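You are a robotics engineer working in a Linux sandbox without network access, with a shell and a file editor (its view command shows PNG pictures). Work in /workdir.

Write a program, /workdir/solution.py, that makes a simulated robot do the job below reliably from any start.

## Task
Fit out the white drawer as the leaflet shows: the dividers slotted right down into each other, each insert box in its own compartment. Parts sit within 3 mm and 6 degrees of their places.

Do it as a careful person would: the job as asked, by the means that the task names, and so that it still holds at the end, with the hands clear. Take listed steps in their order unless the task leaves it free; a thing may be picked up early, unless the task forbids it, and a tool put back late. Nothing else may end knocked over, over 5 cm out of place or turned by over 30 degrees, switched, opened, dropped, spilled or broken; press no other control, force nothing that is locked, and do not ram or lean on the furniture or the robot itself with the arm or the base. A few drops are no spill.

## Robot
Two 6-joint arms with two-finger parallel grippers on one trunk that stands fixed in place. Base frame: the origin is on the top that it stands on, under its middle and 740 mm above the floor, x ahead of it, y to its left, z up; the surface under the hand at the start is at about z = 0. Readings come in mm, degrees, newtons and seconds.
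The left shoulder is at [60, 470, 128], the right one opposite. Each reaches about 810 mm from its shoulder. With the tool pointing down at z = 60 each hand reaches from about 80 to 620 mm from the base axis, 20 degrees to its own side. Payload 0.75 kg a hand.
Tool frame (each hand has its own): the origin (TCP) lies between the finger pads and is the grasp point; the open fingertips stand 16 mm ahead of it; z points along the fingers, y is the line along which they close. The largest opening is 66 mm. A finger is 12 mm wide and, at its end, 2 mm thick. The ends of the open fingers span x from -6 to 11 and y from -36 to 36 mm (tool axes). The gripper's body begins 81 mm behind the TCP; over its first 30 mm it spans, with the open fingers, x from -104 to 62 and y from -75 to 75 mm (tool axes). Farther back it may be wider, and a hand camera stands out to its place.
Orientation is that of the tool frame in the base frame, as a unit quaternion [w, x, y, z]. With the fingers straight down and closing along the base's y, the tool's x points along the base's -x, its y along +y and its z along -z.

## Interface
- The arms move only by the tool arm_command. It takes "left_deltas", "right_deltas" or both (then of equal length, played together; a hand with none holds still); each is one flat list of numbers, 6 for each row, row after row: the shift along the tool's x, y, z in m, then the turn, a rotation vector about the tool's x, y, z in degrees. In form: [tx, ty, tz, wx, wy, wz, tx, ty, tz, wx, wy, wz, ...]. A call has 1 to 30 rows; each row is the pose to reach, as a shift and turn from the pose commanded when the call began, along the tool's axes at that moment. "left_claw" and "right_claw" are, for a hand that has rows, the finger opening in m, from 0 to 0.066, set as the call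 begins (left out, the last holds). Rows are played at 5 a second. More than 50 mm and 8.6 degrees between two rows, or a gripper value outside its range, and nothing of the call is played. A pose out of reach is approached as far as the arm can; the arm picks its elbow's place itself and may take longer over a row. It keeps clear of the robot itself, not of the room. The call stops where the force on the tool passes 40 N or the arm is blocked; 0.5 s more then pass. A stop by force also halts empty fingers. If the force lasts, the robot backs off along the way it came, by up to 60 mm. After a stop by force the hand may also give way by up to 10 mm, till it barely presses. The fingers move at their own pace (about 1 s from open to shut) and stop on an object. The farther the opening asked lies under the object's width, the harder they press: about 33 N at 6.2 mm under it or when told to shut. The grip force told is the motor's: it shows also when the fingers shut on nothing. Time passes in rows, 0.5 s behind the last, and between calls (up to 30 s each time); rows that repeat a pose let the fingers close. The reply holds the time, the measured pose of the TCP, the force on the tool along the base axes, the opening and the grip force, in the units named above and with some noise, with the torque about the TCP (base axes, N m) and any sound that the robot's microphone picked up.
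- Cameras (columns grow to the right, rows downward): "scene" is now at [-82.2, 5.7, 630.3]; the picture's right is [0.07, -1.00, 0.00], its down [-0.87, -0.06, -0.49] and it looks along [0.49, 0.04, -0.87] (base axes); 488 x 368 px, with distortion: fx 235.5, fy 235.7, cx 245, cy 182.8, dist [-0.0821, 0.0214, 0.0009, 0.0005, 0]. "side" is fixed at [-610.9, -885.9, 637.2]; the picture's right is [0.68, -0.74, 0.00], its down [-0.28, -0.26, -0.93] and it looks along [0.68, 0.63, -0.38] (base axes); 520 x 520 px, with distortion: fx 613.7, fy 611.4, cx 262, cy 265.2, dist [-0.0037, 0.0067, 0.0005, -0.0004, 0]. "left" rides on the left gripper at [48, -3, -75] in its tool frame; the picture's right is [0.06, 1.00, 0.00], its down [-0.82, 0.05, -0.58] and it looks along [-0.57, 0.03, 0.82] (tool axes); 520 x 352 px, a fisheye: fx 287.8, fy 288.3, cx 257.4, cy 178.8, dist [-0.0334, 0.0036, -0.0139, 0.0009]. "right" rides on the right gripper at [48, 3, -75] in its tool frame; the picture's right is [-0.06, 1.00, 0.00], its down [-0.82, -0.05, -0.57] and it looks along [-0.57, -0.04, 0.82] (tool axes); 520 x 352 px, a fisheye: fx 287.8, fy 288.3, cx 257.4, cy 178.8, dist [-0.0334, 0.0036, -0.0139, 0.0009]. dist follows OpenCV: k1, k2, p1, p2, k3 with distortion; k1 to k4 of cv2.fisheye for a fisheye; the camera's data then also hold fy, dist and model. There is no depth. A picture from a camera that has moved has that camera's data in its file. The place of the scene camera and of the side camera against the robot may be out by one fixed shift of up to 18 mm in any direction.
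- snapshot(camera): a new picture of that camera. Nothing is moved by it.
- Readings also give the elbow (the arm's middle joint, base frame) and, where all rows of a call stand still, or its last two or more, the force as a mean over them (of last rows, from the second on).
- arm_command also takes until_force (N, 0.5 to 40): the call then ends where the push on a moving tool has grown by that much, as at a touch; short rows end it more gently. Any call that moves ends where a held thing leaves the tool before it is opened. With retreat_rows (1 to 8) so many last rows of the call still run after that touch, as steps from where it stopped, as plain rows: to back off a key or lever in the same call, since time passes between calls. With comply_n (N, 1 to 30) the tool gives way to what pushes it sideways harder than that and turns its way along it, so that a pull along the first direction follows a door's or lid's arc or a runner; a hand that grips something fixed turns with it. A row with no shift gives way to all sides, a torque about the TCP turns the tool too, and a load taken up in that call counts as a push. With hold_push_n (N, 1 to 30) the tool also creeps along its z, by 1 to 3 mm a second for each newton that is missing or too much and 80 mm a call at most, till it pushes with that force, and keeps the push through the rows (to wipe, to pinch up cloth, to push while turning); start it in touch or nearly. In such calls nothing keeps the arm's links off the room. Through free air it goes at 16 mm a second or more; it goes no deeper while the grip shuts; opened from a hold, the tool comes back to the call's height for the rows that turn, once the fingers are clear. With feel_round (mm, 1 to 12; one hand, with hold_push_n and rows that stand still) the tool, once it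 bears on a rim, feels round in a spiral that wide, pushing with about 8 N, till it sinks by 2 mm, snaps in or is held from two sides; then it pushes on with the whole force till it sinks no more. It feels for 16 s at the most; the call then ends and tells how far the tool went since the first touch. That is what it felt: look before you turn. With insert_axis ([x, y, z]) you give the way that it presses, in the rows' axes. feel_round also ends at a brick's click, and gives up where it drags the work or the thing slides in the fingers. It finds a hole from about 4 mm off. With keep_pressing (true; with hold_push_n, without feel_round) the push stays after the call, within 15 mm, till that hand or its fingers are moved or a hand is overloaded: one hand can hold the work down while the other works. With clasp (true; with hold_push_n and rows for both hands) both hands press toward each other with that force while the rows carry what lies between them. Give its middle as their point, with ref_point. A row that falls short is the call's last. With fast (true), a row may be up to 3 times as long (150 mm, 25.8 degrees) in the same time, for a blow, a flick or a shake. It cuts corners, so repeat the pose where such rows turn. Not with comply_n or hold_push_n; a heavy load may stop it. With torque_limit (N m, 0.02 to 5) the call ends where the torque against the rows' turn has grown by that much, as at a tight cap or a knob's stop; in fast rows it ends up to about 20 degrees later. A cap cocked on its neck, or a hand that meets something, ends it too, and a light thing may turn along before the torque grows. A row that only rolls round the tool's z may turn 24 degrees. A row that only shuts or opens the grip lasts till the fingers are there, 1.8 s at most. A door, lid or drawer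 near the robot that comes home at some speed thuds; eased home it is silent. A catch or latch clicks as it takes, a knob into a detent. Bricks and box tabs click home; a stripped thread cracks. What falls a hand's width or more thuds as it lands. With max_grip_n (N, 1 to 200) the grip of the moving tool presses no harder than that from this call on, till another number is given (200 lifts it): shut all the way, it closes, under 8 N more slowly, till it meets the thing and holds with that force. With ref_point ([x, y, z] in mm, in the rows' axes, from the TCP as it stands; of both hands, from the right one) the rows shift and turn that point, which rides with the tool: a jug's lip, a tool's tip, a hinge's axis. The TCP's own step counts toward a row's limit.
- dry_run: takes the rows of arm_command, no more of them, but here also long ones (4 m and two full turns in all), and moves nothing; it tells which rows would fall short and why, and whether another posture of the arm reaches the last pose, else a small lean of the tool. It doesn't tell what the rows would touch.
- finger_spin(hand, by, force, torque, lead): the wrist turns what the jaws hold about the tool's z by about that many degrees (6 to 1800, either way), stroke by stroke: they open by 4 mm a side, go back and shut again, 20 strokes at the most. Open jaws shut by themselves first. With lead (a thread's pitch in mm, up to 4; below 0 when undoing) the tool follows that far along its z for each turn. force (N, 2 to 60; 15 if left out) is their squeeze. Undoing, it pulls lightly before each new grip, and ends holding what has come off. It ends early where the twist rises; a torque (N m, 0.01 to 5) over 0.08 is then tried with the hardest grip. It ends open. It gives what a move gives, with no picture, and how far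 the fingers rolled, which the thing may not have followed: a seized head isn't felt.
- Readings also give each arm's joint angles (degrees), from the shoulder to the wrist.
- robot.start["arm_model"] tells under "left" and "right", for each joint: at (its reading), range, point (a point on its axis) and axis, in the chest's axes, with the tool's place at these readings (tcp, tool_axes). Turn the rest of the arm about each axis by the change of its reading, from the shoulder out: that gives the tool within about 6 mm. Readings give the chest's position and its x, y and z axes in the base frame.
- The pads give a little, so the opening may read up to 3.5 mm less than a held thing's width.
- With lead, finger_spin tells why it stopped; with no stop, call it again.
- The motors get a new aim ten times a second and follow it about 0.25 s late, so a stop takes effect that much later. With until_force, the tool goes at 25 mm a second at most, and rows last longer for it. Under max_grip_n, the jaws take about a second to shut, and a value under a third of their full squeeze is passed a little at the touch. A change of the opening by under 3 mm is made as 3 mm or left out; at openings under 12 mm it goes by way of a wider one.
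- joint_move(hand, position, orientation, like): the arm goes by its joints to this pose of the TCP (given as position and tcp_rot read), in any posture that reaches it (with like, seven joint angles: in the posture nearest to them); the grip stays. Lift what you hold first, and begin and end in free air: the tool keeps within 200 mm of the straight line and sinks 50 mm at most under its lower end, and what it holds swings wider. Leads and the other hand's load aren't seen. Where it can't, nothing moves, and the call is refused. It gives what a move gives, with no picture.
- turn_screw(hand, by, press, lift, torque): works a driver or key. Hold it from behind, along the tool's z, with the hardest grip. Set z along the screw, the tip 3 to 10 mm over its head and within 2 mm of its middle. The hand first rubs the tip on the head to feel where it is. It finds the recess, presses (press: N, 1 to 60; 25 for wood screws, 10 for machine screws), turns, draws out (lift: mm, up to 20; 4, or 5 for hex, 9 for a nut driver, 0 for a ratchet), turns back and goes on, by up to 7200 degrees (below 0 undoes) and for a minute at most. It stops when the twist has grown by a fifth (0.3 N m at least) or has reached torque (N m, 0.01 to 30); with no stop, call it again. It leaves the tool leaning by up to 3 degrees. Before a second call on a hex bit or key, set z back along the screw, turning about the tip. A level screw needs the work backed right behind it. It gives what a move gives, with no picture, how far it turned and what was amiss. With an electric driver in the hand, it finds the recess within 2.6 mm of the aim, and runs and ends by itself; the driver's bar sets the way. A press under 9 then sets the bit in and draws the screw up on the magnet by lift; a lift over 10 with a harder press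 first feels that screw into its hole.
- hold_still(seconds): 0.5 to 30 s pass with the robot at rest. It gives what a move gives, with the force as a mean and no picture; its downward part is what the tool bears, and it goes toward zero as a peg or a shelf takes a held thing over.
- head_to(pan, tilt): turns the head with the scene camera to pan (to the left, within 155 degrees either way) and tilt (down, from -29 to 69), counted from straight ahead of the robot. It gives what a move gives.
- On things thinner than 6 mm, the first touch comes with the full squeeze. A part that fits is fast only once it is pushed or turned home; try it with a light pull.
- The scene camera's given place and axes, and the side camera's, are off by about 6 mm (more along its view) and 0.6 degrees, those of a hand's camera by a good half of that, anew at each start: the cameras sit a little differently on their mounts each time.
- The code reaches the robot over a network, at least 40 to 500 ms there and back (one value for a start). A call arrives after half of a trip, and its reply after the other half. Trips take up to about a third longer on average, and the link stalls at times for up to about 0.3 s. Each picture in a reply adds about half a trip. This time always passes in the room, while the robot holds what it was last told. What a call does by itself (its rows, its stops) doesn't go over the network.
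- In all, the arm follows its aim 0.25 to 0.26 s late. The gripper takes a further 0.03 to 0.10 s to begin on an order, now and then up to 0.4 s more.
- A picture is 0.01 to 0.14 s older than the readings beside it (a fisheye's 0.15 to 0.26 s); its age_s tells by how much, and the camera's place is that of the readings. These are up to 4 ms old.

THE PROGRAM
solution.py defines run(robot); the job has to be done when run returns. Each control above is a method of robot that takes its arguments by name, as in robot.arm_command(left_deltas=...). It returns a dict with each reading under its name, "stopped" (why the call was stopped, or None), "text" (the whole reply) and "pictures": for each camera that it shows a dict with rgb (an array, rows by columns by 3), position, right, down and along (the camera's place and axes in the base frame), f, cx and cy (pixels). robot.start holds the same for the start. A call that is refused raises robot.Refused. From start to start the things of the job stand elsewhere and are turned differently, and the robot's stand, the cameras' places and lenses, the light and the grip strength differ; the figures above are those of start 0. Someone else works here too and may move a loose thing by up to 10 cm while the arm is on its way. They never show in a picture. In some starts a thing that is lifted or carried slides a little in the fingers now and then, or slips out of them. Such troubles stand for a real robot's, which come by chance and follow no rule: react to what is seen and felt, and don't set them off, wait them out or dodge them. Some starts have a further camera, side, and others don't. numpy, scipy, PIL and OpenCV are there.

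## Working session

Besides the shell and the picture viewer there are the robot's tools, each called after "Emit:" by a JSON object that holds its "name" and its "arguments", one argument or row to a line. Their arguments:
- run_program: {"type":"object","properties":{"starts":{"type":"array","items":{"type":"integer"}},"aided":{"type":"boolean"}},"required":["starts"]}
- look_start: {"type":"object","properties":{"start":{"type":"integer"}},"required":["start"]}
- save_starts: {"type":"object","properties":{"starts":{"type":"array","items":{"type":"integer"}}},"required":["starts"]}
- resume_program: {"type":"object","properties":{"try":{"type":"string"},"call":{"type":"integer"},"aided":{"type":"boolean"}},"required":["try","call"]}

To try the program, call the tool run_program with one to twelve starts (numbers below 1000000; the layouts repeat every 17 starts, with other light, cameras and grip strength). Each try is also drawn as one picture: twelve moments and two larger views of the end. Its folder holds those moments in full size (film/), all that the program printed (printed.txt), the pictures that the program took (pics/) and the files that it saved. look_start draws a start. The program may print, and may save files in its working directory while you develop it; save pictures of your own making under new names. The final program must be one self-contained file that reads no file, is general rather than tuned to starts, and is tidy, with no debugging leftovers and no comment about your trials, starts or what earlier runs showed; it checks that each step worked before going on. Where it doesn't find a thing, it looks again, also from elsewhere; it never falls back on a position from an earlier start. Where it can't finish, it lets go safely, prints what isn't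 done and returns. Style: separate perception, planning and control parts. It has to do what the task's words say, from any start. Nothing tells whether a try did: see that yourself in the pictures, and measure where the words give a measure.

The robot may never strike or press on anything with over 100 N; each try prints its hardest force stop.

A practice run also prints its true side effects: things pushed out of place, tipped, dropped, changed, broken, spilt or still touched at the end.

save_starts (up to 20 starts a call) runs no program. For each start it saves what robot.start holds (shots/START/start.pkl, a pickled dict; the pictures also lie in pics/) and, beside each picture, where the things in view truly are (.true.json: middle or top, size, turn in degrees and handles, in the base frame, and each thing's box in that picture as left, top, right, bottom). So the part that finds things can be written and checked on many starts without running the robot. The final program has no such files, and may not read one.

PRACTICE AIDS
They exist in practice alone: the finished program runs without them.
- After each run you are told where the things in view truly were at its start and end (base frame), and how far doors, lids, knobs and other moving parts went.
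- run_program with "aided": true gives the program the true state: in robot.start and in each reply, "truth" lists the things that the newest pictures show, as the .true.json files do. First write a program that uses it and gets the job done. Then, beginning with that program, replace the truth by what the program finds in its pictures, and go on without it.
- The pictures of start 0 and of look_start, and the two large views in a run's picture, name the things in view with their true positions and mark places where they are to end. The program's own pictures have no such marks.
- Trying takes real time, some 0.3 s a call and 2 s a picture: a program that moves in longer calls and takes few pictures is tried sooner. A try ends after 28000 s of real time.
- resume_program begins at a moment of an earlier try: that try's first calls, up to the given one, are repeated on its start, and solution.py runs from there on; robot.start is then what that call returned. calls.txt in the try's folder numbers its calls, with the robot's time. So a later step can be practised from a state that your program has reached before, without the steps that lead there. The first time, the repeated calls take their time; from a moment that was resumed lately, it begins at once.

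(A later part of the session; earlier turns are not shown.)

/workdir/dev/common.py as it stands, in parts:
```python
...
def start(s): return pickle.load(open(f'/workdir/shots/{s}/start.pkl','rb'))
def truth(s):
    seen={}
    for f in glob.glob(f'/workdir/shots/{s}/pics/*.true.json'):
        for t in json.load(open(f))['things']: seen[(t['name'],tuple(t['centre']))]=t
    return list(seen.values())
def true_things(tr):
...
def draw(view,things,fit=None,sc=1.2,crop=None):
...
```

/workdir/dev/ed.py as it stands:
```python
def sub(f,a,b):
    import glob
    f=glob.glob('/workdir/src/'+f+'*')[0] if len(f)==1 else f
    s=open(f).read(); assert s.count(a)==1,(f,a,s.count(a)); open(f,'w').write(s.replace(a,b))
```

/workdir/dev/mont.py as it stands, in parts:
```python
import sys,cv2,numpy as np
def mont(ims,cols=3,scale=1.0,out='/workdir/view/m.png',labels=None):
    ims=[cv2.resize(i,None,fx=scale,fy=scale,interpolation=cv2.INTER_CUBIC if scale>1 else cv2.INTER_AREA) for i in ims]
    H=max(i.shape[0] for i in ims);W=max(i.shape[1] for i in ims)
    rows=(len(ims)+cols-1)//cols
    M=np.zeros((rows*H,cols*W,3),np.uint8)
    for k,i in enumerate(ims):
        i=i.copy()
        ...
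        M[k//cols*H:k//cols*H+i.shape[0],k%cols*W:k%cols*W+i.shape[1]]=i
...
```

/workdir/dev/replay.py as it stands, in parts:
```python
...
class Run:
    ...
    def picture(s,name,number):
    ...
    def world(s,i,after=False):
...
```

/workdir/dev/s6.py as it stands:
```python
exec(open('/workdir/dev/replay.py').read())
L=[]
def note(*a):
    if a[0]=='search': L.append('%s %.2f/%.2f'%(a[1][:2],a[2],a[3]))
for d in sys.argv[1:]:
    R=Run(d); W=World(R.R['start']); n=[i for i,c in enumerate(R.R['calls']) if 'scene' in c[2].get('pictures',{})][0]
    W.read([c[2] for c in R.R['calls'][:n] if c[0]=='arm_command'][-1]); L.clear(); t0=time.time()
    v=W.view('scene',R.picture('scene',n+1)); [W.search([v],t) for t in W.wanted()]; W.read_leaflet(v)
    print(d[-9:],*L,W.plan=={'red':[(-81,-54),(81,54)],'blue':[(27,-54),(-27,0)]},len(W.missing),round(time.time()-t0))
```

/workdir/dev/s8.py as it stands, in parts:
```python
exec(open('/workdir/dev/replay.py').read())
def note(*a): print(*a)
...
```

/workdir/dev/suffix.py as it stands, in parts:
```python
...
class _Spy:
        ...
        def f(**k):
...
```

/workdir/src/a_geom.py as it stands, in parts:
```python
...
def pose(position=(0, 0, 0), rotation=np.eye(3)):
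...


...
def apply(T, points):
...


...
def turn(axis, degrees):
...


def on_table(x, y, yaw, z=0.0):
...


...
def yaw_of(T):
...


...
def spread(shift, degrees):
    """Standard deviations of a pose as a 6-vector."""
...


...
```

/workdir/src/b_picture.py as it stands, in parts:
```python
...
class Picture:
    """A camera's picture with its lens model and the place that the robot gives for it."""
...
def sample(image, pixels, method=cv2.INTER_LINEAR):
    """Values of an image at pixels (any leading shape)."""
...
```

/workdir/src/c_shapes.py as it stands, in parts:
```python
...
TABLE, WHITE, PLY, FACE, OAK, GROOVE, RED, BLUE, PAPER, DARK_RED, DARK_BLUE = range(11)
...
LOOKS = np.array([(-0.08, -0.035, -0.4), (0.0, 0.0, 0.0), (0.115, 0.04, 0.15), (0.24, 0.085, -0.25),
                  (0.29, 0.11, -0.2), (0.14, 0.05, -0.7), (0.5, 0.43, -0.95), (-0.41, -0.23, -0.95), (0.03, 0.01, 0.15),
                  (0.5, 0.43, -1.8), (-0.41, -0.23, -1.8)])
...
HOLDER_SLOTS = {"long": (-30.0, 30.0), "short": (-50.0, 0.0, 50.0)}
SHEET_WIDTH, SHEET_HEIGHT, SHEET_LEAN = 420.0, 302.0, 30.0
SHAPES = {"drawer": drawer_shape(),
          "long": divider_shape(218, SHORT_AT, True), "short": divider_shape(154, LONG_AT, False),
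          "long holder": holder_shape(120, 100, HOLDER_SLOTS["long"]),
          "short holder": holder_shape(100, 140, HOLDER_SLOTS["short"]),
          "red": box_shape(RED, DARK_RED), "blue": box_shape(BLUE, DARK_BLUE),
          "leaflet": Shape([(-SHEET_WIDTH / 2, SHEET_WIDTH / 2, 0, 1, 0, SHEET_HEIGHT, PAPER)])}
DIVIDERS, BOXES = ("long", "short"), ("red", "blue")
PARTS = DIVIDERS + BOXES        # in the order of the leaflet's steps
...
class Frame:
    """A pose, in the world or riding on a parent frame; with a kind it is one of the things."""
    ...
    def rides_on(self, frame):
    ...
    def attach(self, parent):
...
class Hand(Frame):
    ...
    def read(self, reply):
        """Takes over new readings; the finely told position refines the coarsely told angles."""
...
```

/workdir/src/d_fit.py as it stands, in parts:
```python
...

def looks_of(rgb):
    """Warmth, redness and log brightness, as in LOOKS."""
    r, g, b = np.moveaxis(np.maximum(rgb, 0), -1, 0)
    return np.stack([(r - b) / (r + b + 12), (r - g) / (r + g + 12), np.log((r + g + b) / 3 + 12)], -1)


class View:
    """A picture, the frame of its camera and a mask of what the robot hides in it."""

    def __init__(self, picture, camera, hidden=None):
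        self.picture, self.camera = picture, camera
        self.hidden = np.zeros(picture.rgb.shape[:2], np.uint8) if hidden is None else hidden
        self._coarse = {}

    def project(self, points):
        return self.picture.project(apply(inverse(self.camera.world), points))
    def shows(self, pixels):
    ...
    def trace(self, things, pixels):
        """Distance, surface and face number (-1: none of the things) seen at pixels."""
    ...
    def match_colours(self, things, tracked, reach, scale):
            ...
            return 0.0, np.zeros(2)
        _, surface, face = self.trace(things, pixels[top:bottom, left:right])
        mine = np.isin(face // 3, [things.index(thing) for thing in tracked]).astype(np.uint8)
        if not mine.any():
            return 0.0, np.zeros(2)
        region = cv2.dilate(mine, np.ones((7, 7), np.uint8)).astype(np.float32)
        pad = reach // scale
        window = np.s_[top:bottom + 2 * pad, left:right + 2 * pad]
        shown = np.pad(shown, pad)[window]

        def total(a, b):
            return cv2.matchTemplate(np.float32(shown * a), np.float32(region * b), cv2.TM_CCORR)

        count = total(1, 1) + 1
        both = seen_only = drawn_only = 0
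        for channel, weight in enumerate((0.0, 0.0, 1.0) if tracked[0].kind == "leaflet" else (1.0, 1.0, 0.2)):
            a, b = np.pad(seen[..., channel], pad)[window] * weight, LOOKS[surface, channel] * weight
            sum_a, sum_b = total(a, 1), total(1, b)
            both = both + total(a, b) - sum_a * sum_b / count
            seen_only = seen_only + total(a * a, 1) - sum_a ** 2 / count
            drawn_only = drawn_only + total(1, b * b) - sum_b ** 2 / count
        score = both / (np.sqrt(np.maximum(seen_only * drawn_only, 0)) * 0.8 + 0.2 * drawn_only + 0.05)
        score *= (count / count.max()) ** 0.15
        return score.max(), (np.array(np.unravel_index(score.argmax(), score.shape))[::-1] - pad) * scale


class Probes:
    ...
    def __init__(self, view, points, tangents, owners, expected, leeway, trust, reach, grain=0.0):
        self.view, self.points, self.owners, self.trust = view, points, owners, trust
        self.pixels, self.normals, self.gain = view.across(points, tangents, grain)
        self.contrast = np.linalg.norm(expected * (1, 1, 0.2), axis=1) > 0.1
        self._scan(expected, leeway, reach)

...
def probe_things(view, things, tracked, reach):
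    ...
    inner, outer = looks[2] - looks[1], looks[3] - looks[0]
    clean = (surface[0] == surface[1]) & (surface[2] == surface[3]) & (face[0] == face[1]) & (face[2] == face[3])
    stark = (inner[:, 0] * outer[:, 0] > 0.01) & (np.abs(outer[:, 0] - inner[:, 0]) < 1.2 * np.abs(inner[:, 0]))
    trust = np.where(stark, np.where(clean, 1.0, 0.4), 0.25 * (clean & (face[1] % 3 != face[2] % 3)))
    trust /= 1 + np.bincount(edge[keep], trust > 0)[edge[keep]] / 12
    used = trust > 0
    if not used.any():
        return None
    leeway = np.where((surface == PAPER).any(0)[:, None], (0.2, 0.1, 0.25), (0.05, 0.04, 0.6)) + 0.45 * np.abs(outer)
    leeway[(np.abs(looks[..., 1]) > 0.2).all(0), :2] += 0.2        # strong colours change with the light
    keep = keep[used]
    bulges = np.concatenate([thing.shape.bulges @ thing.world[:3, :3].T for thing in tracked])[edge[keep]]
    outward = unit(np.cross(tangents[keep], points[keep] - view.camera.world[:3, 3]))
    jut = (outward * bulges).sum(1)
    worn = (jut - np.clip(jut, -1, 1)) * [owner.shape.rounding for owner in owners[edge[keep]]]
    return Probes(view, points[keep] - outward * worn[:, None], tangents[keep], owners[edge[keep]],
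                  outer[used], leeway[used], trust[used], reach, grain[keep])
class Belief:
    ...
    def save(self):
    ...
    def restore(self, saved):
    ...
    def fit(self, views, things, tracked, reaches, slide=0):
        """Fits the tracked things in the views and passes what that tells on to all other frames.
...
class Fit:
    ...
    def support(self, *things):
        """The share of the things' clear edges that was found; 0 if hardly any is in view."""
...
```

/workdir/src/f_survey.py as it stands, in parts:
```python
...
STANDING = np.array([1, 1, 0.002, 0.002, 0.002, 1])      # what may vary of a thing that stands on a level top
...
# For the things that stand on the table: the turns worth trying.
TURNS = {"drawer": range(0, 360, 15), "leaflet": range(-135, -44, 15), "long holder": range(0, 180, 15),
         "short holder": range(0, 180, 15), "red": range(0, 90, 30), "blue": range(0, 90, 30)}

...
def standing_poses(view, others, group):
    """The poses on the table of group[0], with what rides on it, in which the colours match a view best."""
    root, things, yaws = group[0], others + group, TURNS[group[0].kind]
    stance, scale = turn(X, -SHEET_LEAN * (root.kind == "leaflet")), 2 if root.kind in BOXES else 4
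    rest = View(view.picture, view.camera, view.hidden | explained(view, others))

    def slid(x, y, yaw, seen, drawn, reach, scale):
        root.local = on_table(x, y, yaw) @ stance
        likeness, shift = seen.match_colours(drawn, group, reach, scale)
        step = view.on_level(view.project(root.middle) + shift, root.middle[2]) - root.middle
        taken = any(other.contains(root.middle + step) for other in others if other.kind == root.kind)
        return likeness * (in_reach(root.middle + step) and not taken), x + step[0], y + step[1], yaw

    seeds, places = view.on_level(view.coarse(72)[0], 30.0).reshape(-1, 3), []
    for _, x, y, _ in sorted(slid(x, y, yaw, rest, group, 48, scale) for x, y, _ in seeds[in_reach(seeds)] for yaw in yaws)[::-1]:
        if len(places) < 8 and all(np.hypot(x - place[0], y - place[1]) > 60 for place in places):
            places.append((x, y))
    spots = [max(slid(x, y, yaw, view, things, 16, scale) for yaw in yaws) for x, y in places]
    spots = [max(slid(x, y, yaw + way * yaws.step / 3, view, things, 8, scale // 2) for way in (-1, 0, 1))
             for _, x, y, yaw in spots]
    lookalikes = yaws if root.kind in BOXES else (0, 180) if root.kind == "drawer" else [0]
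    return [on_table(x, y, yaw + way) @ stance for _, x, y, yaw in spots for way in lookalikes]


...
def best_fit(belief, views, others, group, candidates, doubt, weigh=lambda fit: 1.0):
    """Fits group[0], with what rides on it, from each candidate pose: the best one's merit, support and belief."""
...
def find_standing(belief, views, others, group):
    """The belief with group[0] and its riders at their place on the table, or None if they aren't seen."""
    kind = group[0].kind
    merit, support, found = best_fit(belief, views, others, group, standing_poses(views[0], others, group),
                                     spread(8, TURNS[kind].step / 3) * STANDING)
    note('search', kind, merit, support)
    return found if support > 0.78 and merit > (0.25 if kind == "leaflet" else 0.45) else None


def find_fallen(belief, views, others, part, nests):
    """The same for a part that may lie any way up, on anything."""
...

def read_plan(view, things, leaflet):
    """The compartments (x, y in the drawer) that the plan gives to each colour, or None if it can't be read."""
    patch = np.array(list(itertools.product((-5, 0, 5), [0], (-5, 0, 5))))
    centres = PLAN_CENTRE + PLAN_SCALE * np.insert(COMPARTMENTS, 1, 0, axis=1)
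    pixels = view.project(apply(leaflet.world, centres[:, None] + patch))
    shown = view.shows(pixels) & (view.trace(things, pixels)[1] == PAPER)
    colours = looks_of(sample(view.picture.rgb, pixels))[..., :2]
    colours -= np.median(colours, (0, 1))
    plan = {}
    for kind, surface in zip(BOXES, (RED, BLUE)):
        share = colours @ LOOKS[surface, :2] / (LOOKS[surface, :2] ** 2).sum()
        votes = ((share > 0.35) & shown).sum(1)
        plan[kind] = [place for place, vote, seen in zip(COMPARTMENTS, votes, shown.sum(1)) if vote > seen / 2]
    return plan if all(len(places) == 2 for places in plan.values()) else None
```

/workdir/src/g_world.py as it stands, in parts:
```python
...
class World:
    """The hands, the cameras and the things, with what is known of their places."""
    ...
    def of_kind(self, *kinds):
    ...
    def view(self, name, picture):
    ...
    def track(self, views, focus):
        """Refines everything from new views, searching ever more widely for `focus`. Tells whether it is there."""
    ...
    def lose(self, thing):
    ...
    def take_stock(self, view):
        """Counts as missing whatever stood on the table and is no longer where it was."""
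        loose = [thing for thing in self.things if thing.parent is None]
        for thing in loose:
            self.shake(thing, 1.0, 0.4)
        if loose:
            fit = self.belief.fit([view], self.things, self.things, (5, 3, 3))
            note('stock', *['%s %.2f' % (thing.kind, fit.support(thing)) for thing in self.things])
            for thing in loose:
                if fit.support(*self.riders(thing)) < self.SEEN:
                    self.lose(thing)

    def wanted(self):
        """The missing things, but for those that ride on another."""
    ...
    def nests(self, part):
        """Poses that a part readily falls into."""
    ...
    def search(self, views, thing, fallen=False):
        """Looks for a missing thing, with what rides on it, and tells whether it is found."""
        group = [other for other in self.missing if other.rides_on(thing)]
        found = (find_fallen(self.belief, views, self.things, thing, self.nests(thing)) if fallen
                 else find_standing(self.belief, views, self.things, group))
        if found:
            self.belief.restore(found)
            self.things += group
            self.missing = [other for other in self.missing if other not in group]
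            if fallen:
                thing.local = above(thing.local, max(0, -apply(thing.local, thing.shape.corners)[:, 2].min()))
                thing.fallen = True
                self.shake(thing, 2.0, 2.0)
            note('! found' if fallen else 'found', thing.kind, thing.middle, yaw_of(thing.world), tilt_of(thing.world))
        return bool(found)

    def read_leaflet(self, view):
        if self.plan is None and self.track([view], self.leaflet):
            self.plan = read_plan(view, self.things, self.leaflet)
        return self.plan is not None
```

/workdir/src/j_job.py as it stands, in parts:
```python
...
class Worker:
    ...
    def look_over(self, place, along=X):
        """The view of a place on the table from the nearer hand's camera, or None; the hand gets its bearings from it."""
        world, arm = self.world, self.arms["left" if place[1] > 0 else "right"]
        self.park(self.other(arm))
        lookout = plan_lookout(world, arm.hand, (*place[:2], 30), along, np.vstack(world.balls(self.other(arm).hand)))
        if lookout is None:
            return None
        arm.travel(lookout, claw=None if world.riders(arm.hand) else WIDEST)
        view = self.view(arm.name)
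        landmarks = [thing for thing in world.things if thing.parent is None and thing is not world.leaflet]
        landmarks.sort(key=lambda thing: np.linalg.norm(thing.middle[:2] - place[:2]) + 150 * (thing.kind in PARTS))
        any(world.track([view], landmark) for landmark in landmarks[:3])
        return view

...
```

Emit:
{"name": "save_starts", "arguments": {
  "starts": [140,141,142,143,144,145,146,147,148,149,150,151,152,153,154,155,156,157,158,159]
}}

```text
shots/140: start.pkl, pics/000_scene.true.json, pics/000_right.true.json, pics/000_left.true.json, pics/000_side.true.json
shots/141: start.pkl, pics/000_scene.true.json, pics/000_right.true.json, pics/000_left.true.json, pics/000_side.true.json
shots/142: start.pkl, pics/000_scene.true.json, pics/000_right.true.json, pics/000_left.true.json, pics/000_side.true.json
shots/143: start.pkl, pics/000_scene.true.json, pics/000_right.true.json, pics/000_left.true.json, pics/000_side.true.json
shots/144: start.pkl, pics/000_scene.true.json, pics/000_right.true.json, pics/000_left.true.json, pics/000_side.true.json
shots/145: start.pkl, pics/000_scene.true.json, pics/000_right.true.json, pics/000_left.true.json, pics/000_side.true.json
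shots/146: start.pkl, pics/000_scene.true.json, pics/000_right.true.json, pics/000_left.true.json, pics/000_side.true.json
shots/147: start.pkl, pics/000_scene.true.json, pics/000_right.true.json, pics/000_left.true.json, pics/000_side.true.json
shots/148: start.pkl, pics/000_scene.true.json, pics/000_right.true.json, pics/000_left.true.json, pics/000_side.true.json
shots/149: start.pkl, pics/000_scene.true.json, pics/000_right.true.json, pics/000_left.true.json, pics/000_side.true.json
shots/150: start.pkl, pics/000_scene.true.json, pics/000_right.true.json, pics/000_left.true.json, pics/000_side.true.json
shots/151: start.pkl, pics/000_scene.true.json, pics/000_right.true.json, pics/000_left.true.json, pics/000_side.true.json
shots/152: start.pkl, pics/000_scene.true.json, pics/000_right.true.json, pics/000_left.true.json, pics/000_side.true.json
shots/153: start.pkl, pics/000_scene.true.json, pics/000_right.true.json, pics/000_left.true.json, pics/000_side.true.json
shots/154: start.pkl, pics/000_scene.true.json, pics/000_right.true.json, pics/000_left.true.json, pics/000_side.true.json
shots/155: start.pkl, pics/000_scene.true.json, pics/000_right.true.json, pics/000_left.true.json, pics/000_side.true.json
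shots/156: start.pkl, pics/000_scene.true.json, pics/000_right.true.json, pics/000_left.true.json, pics/000_side.true.json
shots/157: start.pkl, pics/000_scene.true.json, pics/000_right.true.json, pics/000_left.true.json, pics/000_side.true.json
shots/158: start.pkl, pics/000_scene.true.json, pics/000_right.true.json, pics/000_left.true.json, pics/000_side.true.json
shots/159: start.pkl, pics/000_scene.true.json, pics/000_right.true.json, pics/000_left.true.json, pics/000_side.true.json
```

```bash
cd /workdir && cat > dev/tt.py <<'E'
exec(open('/workdir/dev/common.py').read())
ims=[cv2.imread(f'shots/{s}/pics/000_scene.png')[:250,60:430] for s in range(100,160)]
mont(ims,8,0.53,labels=list(range(100,160)))
E
python dev/tt.py
```

```text
(no output)
```

View /workdir/view/m.png

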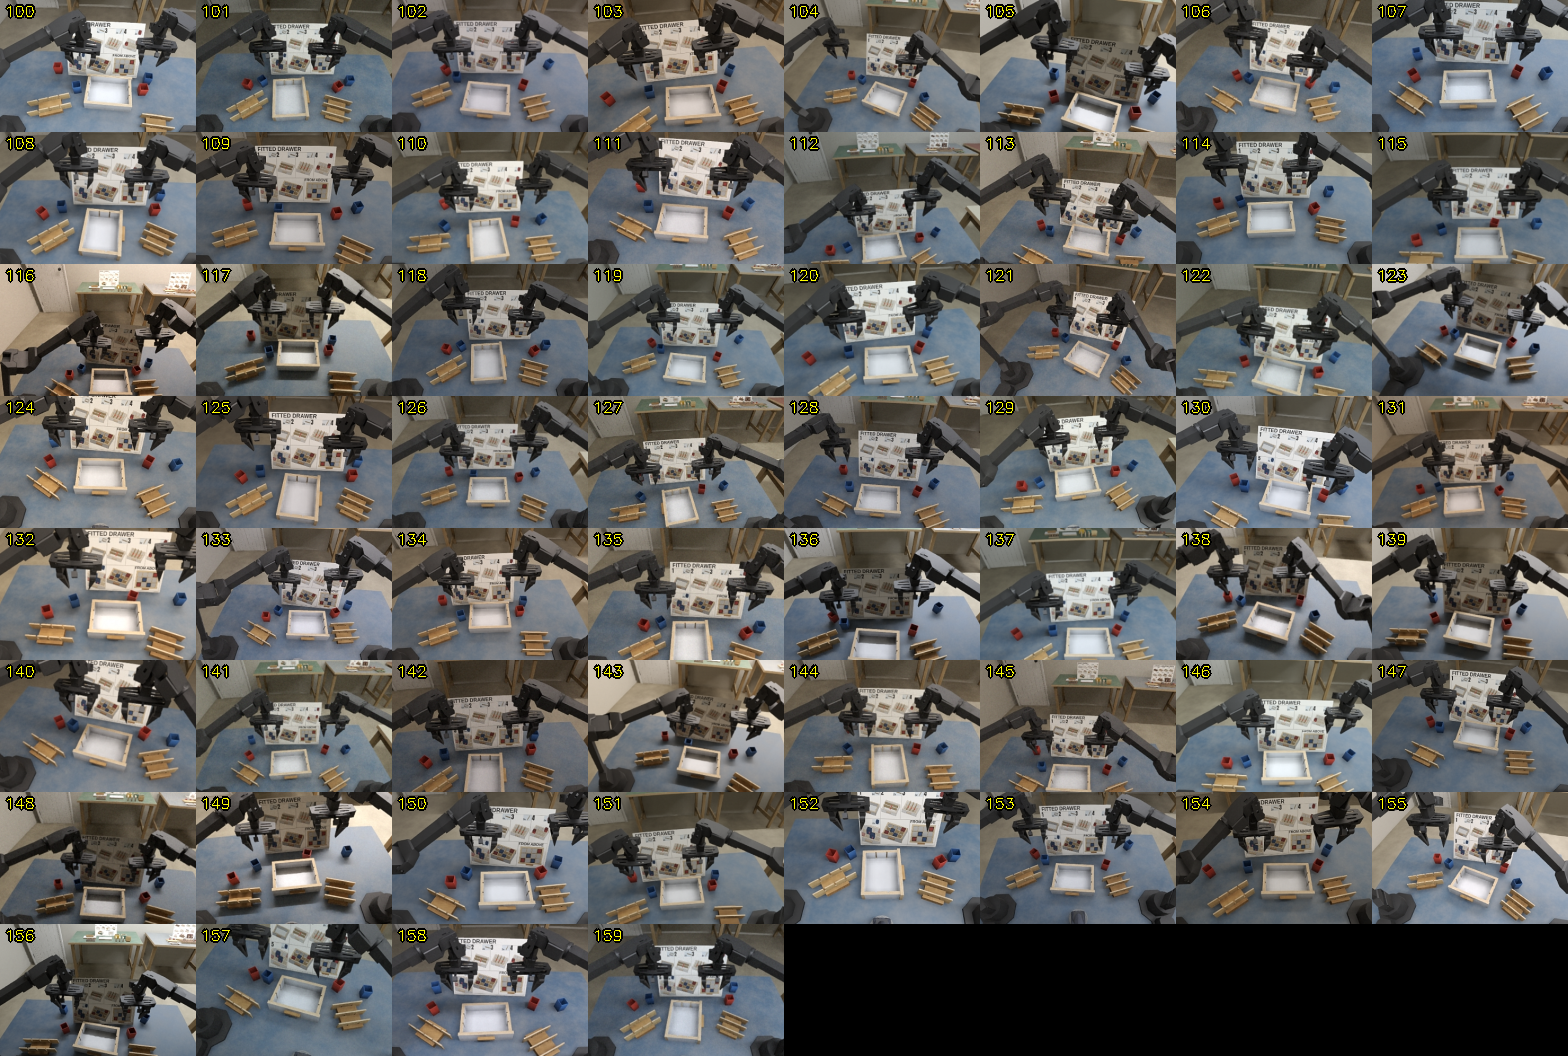

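```bash
cd /workdir && cat > dev/tt.py <<'E'
exec(open('/workdir/dev/common.py').read())
S=[105,116,117,123,136,138,139,143,148,149,156,142]
ims=[cv2.imread(f'shots/{s}/pics/000_scene.png')[:290,50:440] for s in S]
mont(ims,4,1.0,labels=S)
E
python dev/tt.py
```

```text
(no output)
```

View /workdir/view/m.png

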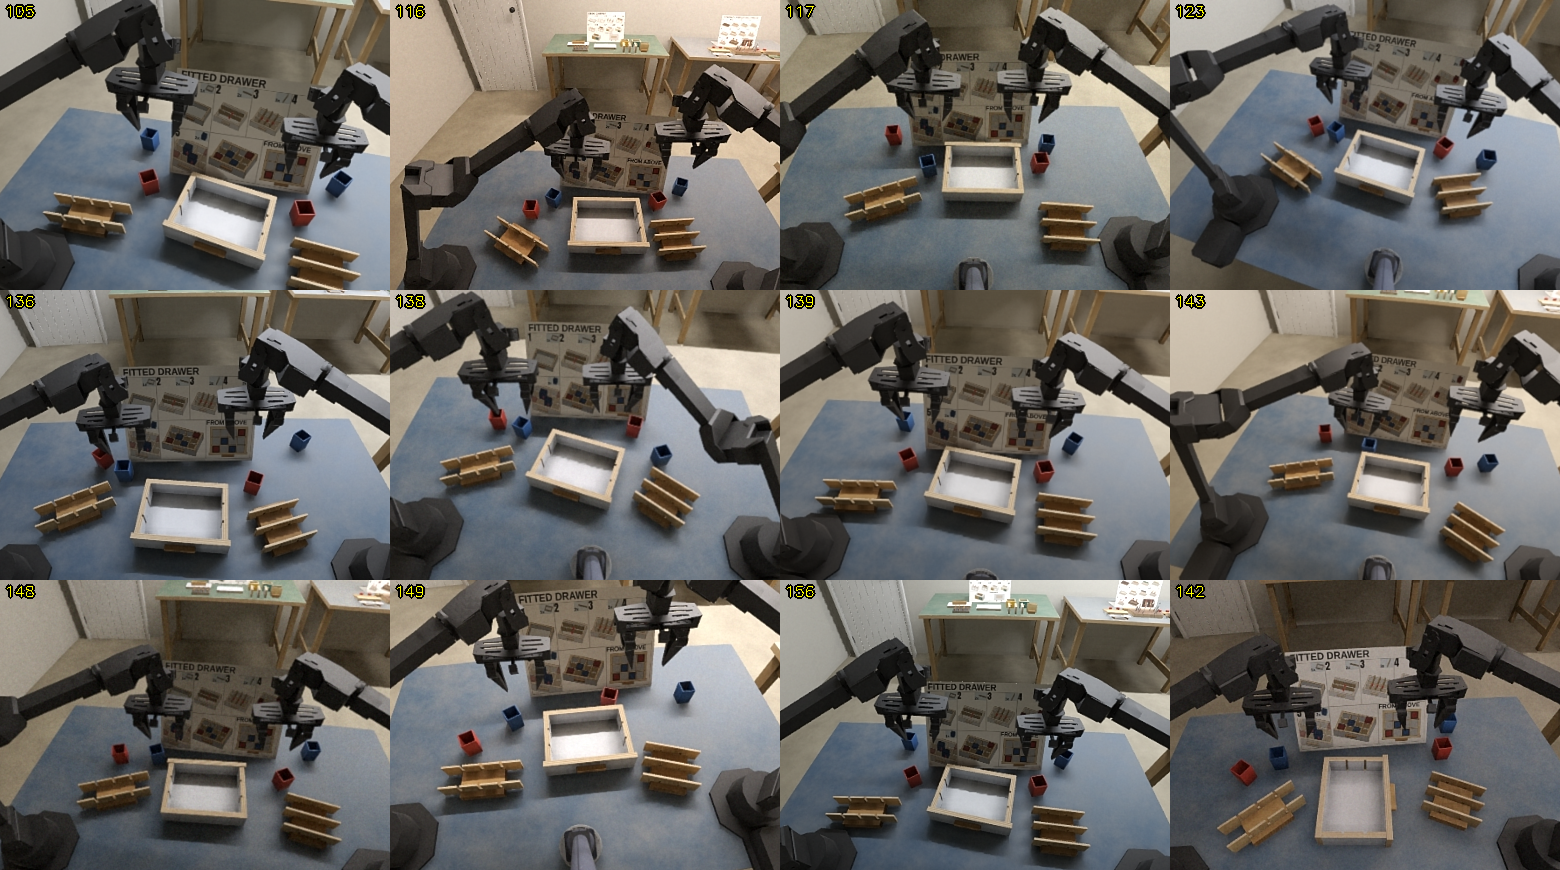

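```bash
cd /workdir && cat > dev/s9.py <<'E'
exec(open('/workdir/dev/replay.py').read())
acc=0;n_=0
for d in sorted(glob.glob('runs/012_start*')):
    R=Run(d); W,views,f=R.world(0,True)
    if f.kind!='leaflet': print(d,f.kind); continue
    v=views[0]
    xs=np.arange(-230,230,.5); zs=np.arange(320,-20,-.5)
    P=np.stack(np.meshgrid(xs,[0],zs,indexing='ij'),-1)[:,0].transpose(1,0,2)
    px=v.project(apply(f.world,P)); m=(v.shows(px)&np.isin(v.trace(W.things,px)[1],(PAPER,TABLE)))[...,None]
    im=sample(v.picture.rgb,px,cv2.INTER_CUBIC); im=im/np.quantile(im[60:-60,60:-60][m[60:-60,60:-60,0]],.8,axis=0)*220
    acc=acc+im*m; n_=n_+m
im=np.clip(acc/np.maximum(n_,1),0,255).astype(np.uint8)[...,::-1].copy(); cv2.imwrite('dev/sheet.png',im)
for x in range(-200,201,50): cv2.line(im,((x+230)*2,0),((x+230)*2,12),(0,0,255)); cv2.putText(im,str(x),((x+230)*2-12,24),0,.4,(0,0,255))
for z in range(0,301,50): cv2.line(im,(0,(320-z)*2),(12,(320-z)*2),(0,0,255)); cv2.putText(im,str(z),(12,(320-z)*2+4),0,.4,(0,0,255))
cv2.imwrite('view/m.png',im)
E
python dev/s9.py
```

```text
runs/012_start22 blue
```

View /workdir/view/m.png

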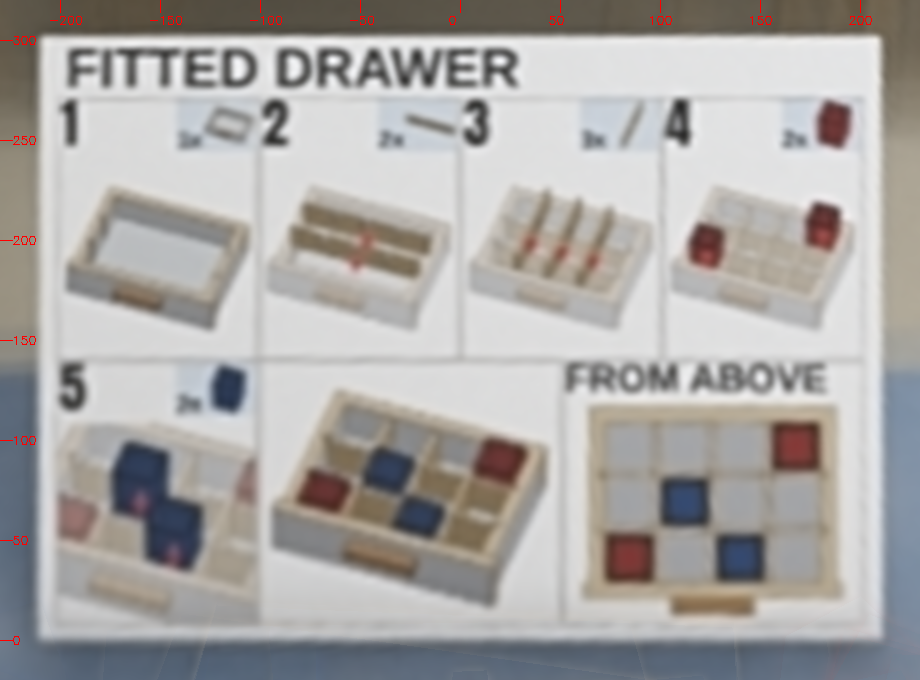

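```bash
cd /workdir && cp -r src old/src_013 && cat dev/ed.py && cat > /tmp/e.py <<'E'
exec(open('dev/ed.py').read())
sub('d','''class View:
    """A picture, the frame''','''def correlate(seen, shown, drawn, region):
    """Slides drawn layers, within a region, over seen ones, where shown: their likeness and overlap at each shift."""
    def total(a, b):
        return cv2.matchTemplate(np.float32(shown * a), np.float32(region * b), cv2.TM_CCORR)

    overlap = total(1, 1) + 1
    both = seen_only = drawn_only = 0
    for a, b in zip(seen, drawn):
        sum_a, sum_b = total(a, 1), total(1, b)
        both = both + total(a, b) - sum_a * sum_b / overlap
        seen_only = seen_only + total(a * a, 1) - sum_a ** 2 / overlap
        drawn_only = drawn_only + total(1, b * b) - sum_b ** 2 / overlap
    return both / (np.sqrt(np.maximum(seen_only * drawn_only, 0)) * 0.8 + 0.2 * drawn_only + 0.05), overlap


class View:
    """A picture, the frame''')
s=open('src/d_fit.py').read()
a=s.index("        shown = np.pad(shown, pad)[window]\n"); b=s.index("        return score.max(), (np.array(np.unravel")
s=s[:a]+'''        score, overlap = correlate([np.pad(layer, pad)[window] for layer in np.moveaxis(seen * TELLING, -1, 0)],
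                                   np.pad(shown, pad)[window], np.moveaxis(LOOKS[surface] * TELLING, -1, 0), region)
        score *= (overlap / overlap.max()) ** 0.15
'''+s[b:]
open('src/d_fit.py','w').write(s)
sub('d',"expected * (1, 1, 0.2), axis=1","expected * TELLING, axis=1")
sub('d',"def looks_of(rgb):","TELLING = np.array([1.0, 1.0, 0.2])       # how much each of the LOOKS tells; brightness changes with the light\n\n\ndef looks_of(rgb):")
sub('d',"(0.2, 0.1, 0.25), (0.05","(0.15, 0.1, 0.9), (0.05")
sub('c','''SHEET_WIDTH, SHEET_HEIGHT, SHEET_LEAN = 420.0, 302.0, 30.0
''','''SHEET_WIDTH, SHEET_HEIGHT, SHEET_LEAN = 420.0, 302.0, 30.0
# The layout of the leaflet (left, right, bottom, top, darkness): lettering, step numbers, part icons and pictures.
SHEET_PRINT = [(-196, -100, 277, 295, 0.7), (-92, 29, 277, 295, 0.7), (53, 183, 124, 138, 0.7),
               *[(x - 6, x + 6, z, z + 22, 1.0) for x, z in ((-195, 248), (-92, 248), (8, 248), (109, 248), (-193, 116))],
               (-126, -104, 250, 267, 0.4), (178, 195, 247, 269, 1.0), (-124, -107, 114, 137, 1.0),
               *[(x - 40, x + 40, 168, 216, 0.35) for x in (-151, -50, 50, 151)],
               (-200, -100, 15, 105, 0.5), (-85, 35, 35, 110, 0.7), (64, 190, 22, 117, 0.45), (106, 147, 13, 22, 0.6)]
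''')
sub('f','''TURNS = {"drawer": range(0, 360, 15), "leaflet": range(-135, -44, 15), "long holder": range(0, 180, 15),
         "short holder": range(0, 180, 15), "red": range(0, 90, 30), "blue": range(0, 90, 30)}''','''TURNS = {"drawer": range(0, 360, 15), "long holder": range(0, 180, 15), "short holder": range(0, 180, 15),
         "red": range(0, 90, 30), "blue": range(0, 90, 30)}''')
sub('f','''    stance, scale = turn(X, -SHEET_LEAN * (root.kind == "leaflet")), 2 if root.kind in BOXES else 4
''','''    scale = 2 if root.kind in BOXES else 4
''')
sub('f',"root.local = on_table(x, y, yaw) @ stance","root.local = on_table(x, y, yaw)")
sub('f',"on_table(x, y, yaw + way) @ stance for","on_table(x, y, yaw + way) for")
sub('f','merit > (0.25 if kind == "leaflet" else 0.45) else','merit > 0.45 else')
sub('f','''def read_plan(''','''def find_leaflet(view):
    """The pose of the leaflet, or None: its print is slid along all planes that lean as it does and face the robot."""
    cell, reach = 6, 400
    x, z = np.meshgrid(np.arange(SHEET_WIDTH) - SHEET_WIDTH / 2, np.arange(SHEET_HEIGHT // cell * cell))
    ink = sum(dark * (x >= x0) * (x < x1) * (z >= z0) * (z < z1) for x0, x1, z0, z1, dark in SHEET_PRINT)
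    ink = cv2.resize(ink, None, fx=1 / cell, fy=1 / cell, interpolation=cv2.INTER_AREA)
    rows, columns = np.indices(np.add(ink.shape, (0, 2 * reach // cell))) + 0.5
    strip = np.dstack([columns * cell - reach - SHEET_WIDTH / 2, 0 * rows, rows * cell])
    darkness = -looks_of(cv2.GaussianBlur(view.picture.rgb, (0, 0), 0.8))[..., 2]

    def swept(yaw, distance):
        plane = turn(Z, yaw) @ pose(Y * distance) @ turn(X, -SHEET_LEAN)
        pixels = view.project(apply(plane, strip))
        seen = cv2.morphologyEx(sample(darkness, pixels), cv2.MORPH_TOPHAT, np.ones((19, 19)))
        score, overlap = correlate([np.minimum(seen, 1)], view.shows(pixels), [ink], np.ones(ink.shape))
        score *= np.sqrt(overlap / ink.size)
        return score.max(), yaw, distance, plane @ pose(X * (score.argmax() * cell - reach))

    _, yaw, distance, _ = max(swept(yaw, distance) for yaw in range(-130, -49, 10) for distance in range(250, 750, 10))
    score, _, _, found = max(swept(yaw + a, distance + b) for a in range(-6, 7) for b in range(-16, 17, 2))
    note('search', 'leaflet', score, 0)
    return found if score > 0.4 else None


def read_plan(''')
E
python /tmp/e.py; cat > dev/s10.py <<'E'
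exec(open('/workdir/dev/replay.py').read())
def note(*a): L.append(a[2])
for s in [int(a) for a in sys.argv[1:]]:
    st=start(s); W=World(st); v=W.view('scene',Picture(st['pictures']['scene'])); L=[]; t0=time.time()
    f=find_leaflet(v); T=[t for t in true_things(truth(s)) if t.kind=='leaflet'][0].world
    if f is not None: lf=Frame(f,kind='leaflet')
    print(s,'%.2f'%L[0],None if f is None else (np.round(f[:2,3]-T[:2,3]),round(yaw_of(f)-yaw_of(T)),read_plan(v,[lf],lf) and read_plan(v,[lf],lf)=={'red':[(-81,-54),(81,54)],'blue':[(27,-54),(-27,0)]}),'%.1fs'%(time.time()-t0))
E
python dev/s10.py 105 116 117 123 136 138 139 143 148 149 156 100 101 102 103 104 121 122 124 130 157
```

```text
def sub(f,a,b):
    import glob
    f=glob.glob('/workdir/src/'+f+'*')[0] if len(f)==1 else f
    s=open(f).read(); assert s.count(a)==1,(f,a,s.count(a)); open(f,'w').write(s.replace(a,b))
105 0.60 (array([ 7., -8.]), 1, True) 3.8s
116 0.47 (array([ 7., -1.]), 2, True) 3.6s
117 0.53 (array([-9.,  8.]), -1, True) 4.4s
123 0.61 (array([-15.,  -6.]), 0, None) 3.5s
136 0.58 (array([5., 8.]), -1, True) 3.4s
138 0.45 (array([ 5., -9.]), 1, None) 3.6s
139 0.59 (array([-17.,   8.]), 0, None) 3.4s
143 0.55 (array([ 2., -1.]), -2, True) 3.6s
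148 0.57 (array([-0.,  4.]), 1, None) 3.5s
149 0.57 (array([-12.,  -3.]), 0, True) 3.4s
156 0.61 (array([-9., -2.]), 1, True) 3.4s
100 0.53 (array([-11.,   8.]), -1, True) 3.4s
101 0.42 (array([-3., 27.]), -1, None) 3.4s
102 0.55 (array([11.,  4.]), 0, None) 3.5s
103 0.50 (array([20., -3.]), -2, None) 3.6s
104 0.47 (array([  9., -12.]), 2, None) 3.5s
121 0.44 (array([2., 9.]), 1, None) 3.4s
122 0.44 (array([5., 7.]), -1, None) 3.5s
124 0.55 (array([24.,  8.]), 0, None) 3.4s
130 0.55 (array([-17.,  -4.]), 0, None) 3.6s
157 0.47 (array([ 9., 12.]), 0, None) 3.7s
```

```bash
cd /workdir && cat > /tmp/e.py <<'E'
exec(open('dev/ed.py').read())
sub('f','''def find_leaflet(view):
    """The pose of the leaflet, or None: its print is slid along all planes that lean as it does and face the robot."""''','''def find_leaflet(belief, view, leaflet):
    """The same for the leaflet: its print is slid along all planes that lean as it does and face the robot."""''')
sub('f','''    score, _, _, found = max(swept(yaw + a''','''    score, _, _, leaflet.local = max(swept(yaw + a''')
sub('f',"return found if score > 0.4 else None\n\n\ndef read_plan","return belief.save() if score > 0.4 else None\n\n\ndef read_plan")
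sub('g','''        found = (find_fallen(self.belief, views, self.things, thing, self.nests(thing)) if fallen
                 else find_standing(self.belief, views, self.things, group))
''','''        if thing is self.leaflet:
            found = find_leaflet(self.belief, views[0], thing)
        elif fallen:
            found = find_fallen(self.belief, views, self.things, thing, self.nests(thing))
        else:
            found = find_standing(self.belief, views, self.things, group)
''')
sub('g','''            if fallen:
                thing.local = above''','''            if thing is self.leaflet:
                thing.attach(self.cameras["scene"])       # it shares that camera's corrections
            if fallen:
                thing.local = above''')
sub('g','''        if self.plan is None and self.track([view], self.leaflet):
            self.plan = read_plan(view, self.things, self.leaflet)
''','''        """Reads the plan, unless that is known; tells whether it is now."""
        if self.plan is None:
            self.lose(self.leaflet)
            if self.search([view], self.leaflet):
                self.plan = read_plan(view, self.things, self.leaflet)
''')
sub('g',"self.belief.fit([view], self.things, self.things, (5, 3, 3))","self.belief.fit([view], self.things, self.of_kind(*TURNS, *DIVIDERS), (5, 3, 3))")
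sub('j'," if thing.parent is None and thing is not world.leaflet]"," if thing.parent is None]")
E
python /tmp/e.py; cat > dev/s10.py <<'E'
exec(open('/workdir/dev/replay.py').read())
def note(*a):
    if a[0]=='search': L.append('%s %.2f/%.2f'%(a[1][:2],a[2],a[3]))
for s in [int(a) for a in sys.argv[1:]]:
    st=start(s); W=World(st); v=W.view('scene',Picture(st['pictures']['scene'])); L=[]; t0=time.time()
    [W.search([v],t) for t in W.wanted()]; TT=true_things(truth(s))
    bad=[(t.kind,int(d)) for t in W.things for d in [min([999]+[np.linalg.norm(t.middle-u.middle) for u in TT if u.kind==t.kind])] if d>32]
    print(s,*L,'missing',[t.kind for t in W.missing],'bad',bad)
E
(python dev/s10.py 105 116 117 123 136 138 > /tmp/a.txt &  python dev/s10.py 139 143 148 149 156 > /tmp/b.txt; wait); cat /tmp/a.txt /tmp/b.txt;  python dev/s6.py runs/013_start{36,34,35,40}
```

```text
105 dr 0.60/0.95 le 0.61/0.00 lo 0.78/0.93 sh 0.80/0.92 re 0.83/0.97 bl 0.77/0.97 re 0.81/0.96 bl 0.77/0.96 missing [] bad []
116 dr 0.51/0.90 le 0.47/0.00 lo 0.63/0.79 sh 0.79/0.96 re 0.83/0.96 bl 0.71/0.95 re 0.79/0.96 bl 0.65/0.88 missing [] bad []
117 dr 0.40/0.93 le 0.53/0.00 lo 0.79/0.93 sh 0.79/0.93 re 0.81/0.96 bl 0.60/0.91 re 0.80/0.96 bl 0.44/0.72 missing ['drawer', 'blue'] bad []
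123 dr 0.65/0.99 le 0.61/0.00 lo 0.70/0.84 sh 0.77/0.95 re 0.81/0.96 bl 0.76/0.96 re 0.76/0.93 bl 0.71/0.96 missing [] bad []
136 dr 0.68/0.97 le 0.59/0.00 lo 0.86/0.96 sh 0.77/0.94 re 0.81/0.96 bl 0.78/0.96 re 0.81/0.95 bl 0.77/0.95 missing [] bad []
138 dr 0.64/0.97 le 0.46/0.00 lo 0.83/0.97 sh 0.81/0.96 re 0.78/0.96 bl 0.72/0.96 re 0.74/0.96 bl 0.70/0.94 missing [] bad []
139 dr 0.52/0.89 le 0.59/0.00 lo 0.70/0.84 sh 0.82/0.97 re 0.82/0.97 bl 0.77/0.97 re 0.79/0.96 bl 0.76/0.96 missing [] bad []
143 dr 0.59/0.94 le 0.56/0.00 lo 0.81/0.97 sh 0.82/0.96 re 0.77/0.94 bl 0.73/0.96 re 0.77/0.96 bl 0.53/0.80 missing [] bad []
148 dr 0.52/0.96 le 0.58/0.00 lo 0.81/0.95 sh 0.79/0.94 re 0.83/0.96 bl 0.71/0.96 re 0.80/0.97 bl 0.69/0.94 missing [] bad []
149 dr 0.56/0.94 le 0.58/0.00 lo 0.74/0.89 sh 0.82/0.96 re 0.84/0.96 bl 0.75/0.96 re 0.55/0.76 bl 0.76/0.96 missing ['red'] bad []
156 dr 0.56/0.90 le 0.61/0.00 lo 0.79/0.93 sh 0.82/0.94 re 0.83/0.96 bl 0.75/0.95 re 0.81/0.96 bl 0.73/0.93 missing [] bad []
3_start36 dr 0.64/0.97 le 0.70/0.00 lo 0.81/0.94 sh 0.84/0.97 re 0.84/0.97 bl 0.73/0.96 re 0.76/0.94 bl 0.72/0.97 le 0.71/0.00 True 0 21
3_start34 dr 0.84/0.99 le 0.69/0.00 lo 0.92/0.99 sh 0.89/0.98 re 0.85/0.96 bl 0.82/0.96 re 0.84/0.95 bl 0.82/0.96 le 0.69/0.00 True 0 18
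3_start35 dr 0.85/0.99 le 0.69/0.00 lo 0.92/0.98 sh 0.87/0.99 re 0.88/0.96 bl 0.79/0.97 re 0.86/0.96 bl 0.79/0.97 le 0.69/0.00 True 0 20
3_start40 dr 0.80/0.98 le 0.70/0.00 lo 0.93/0.99 sh 0.88/0.98 re 0.84/0.96 bl 0.80/0.96 re 0.81/0.90 bl 0.78/0.96 le 0.70/0.00 True 0 19
```

```bash
cd /workdir && cat > dev/s8.py <<'E'
exec(open('/workdir/dev/replay.py').read())
ims=[]
for a in sys.argv[1:]:
    s,k=a.split(':'); st=start(int(s)); W=World(st); v=W.view('scene',Picture(st['pictures']['scene'])); w=W.wanted()
    [W.search([v],t) for t in w[:int(k)]]; t=w[int(k)]
    g=[o for o in W.missing if o.rides_on(t)]; m,s,f=best_fit(W.belief,[v],W.things,g,standing_poses(v,W.things,g),spread(8,5)*STANDING); W.belief.restore(f)
    fit=W.belief.fit([v],W.things+g,g,(3,)); print(m,s,fit.support(),t.middle,yaw_of(t.world))
    c=(v.project(t.middle)*4).astype(int); im=np.pad(draw(v,W.things+g,fit,sc=4),((240,240),(240,240),(0,0))); ims.append(im[c[1]+50:c[1]+430,c[0]:c[0]+480])
mont(ims,3)
E
python dev/s8.py 117:0 116:2 139:2 117:7 149:6 139:0
```

```text
0.40140817597968026 0.9254598549866365 0.9254598549866362 [326.36 -31.4   31.  ] 88.13988272829944
0.6346168170921322 0.7879299377156718 0.7879299377156718 [188.96 254.27  11.  ] 64.47494786380787
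0.6969567760957098 0.8402604884379412 0.8382310264865845 [212.64 388.59  11.  ] 93.71982409852342
0.4182094284745513 0.6868852459016392 0.7221311475409835 [ 437.08 -265.28   30.  ] -8.4472087320239
0.5739121378976676 0.8043283034618838 0.5067761806981519 [ 428.34 -139.98   30.  ] 61.09293590392857
0.5165958264599181 0.8880862515837886 0.8880862515837886 [274.34  40.67  31.  ] -98.1151543143234
```

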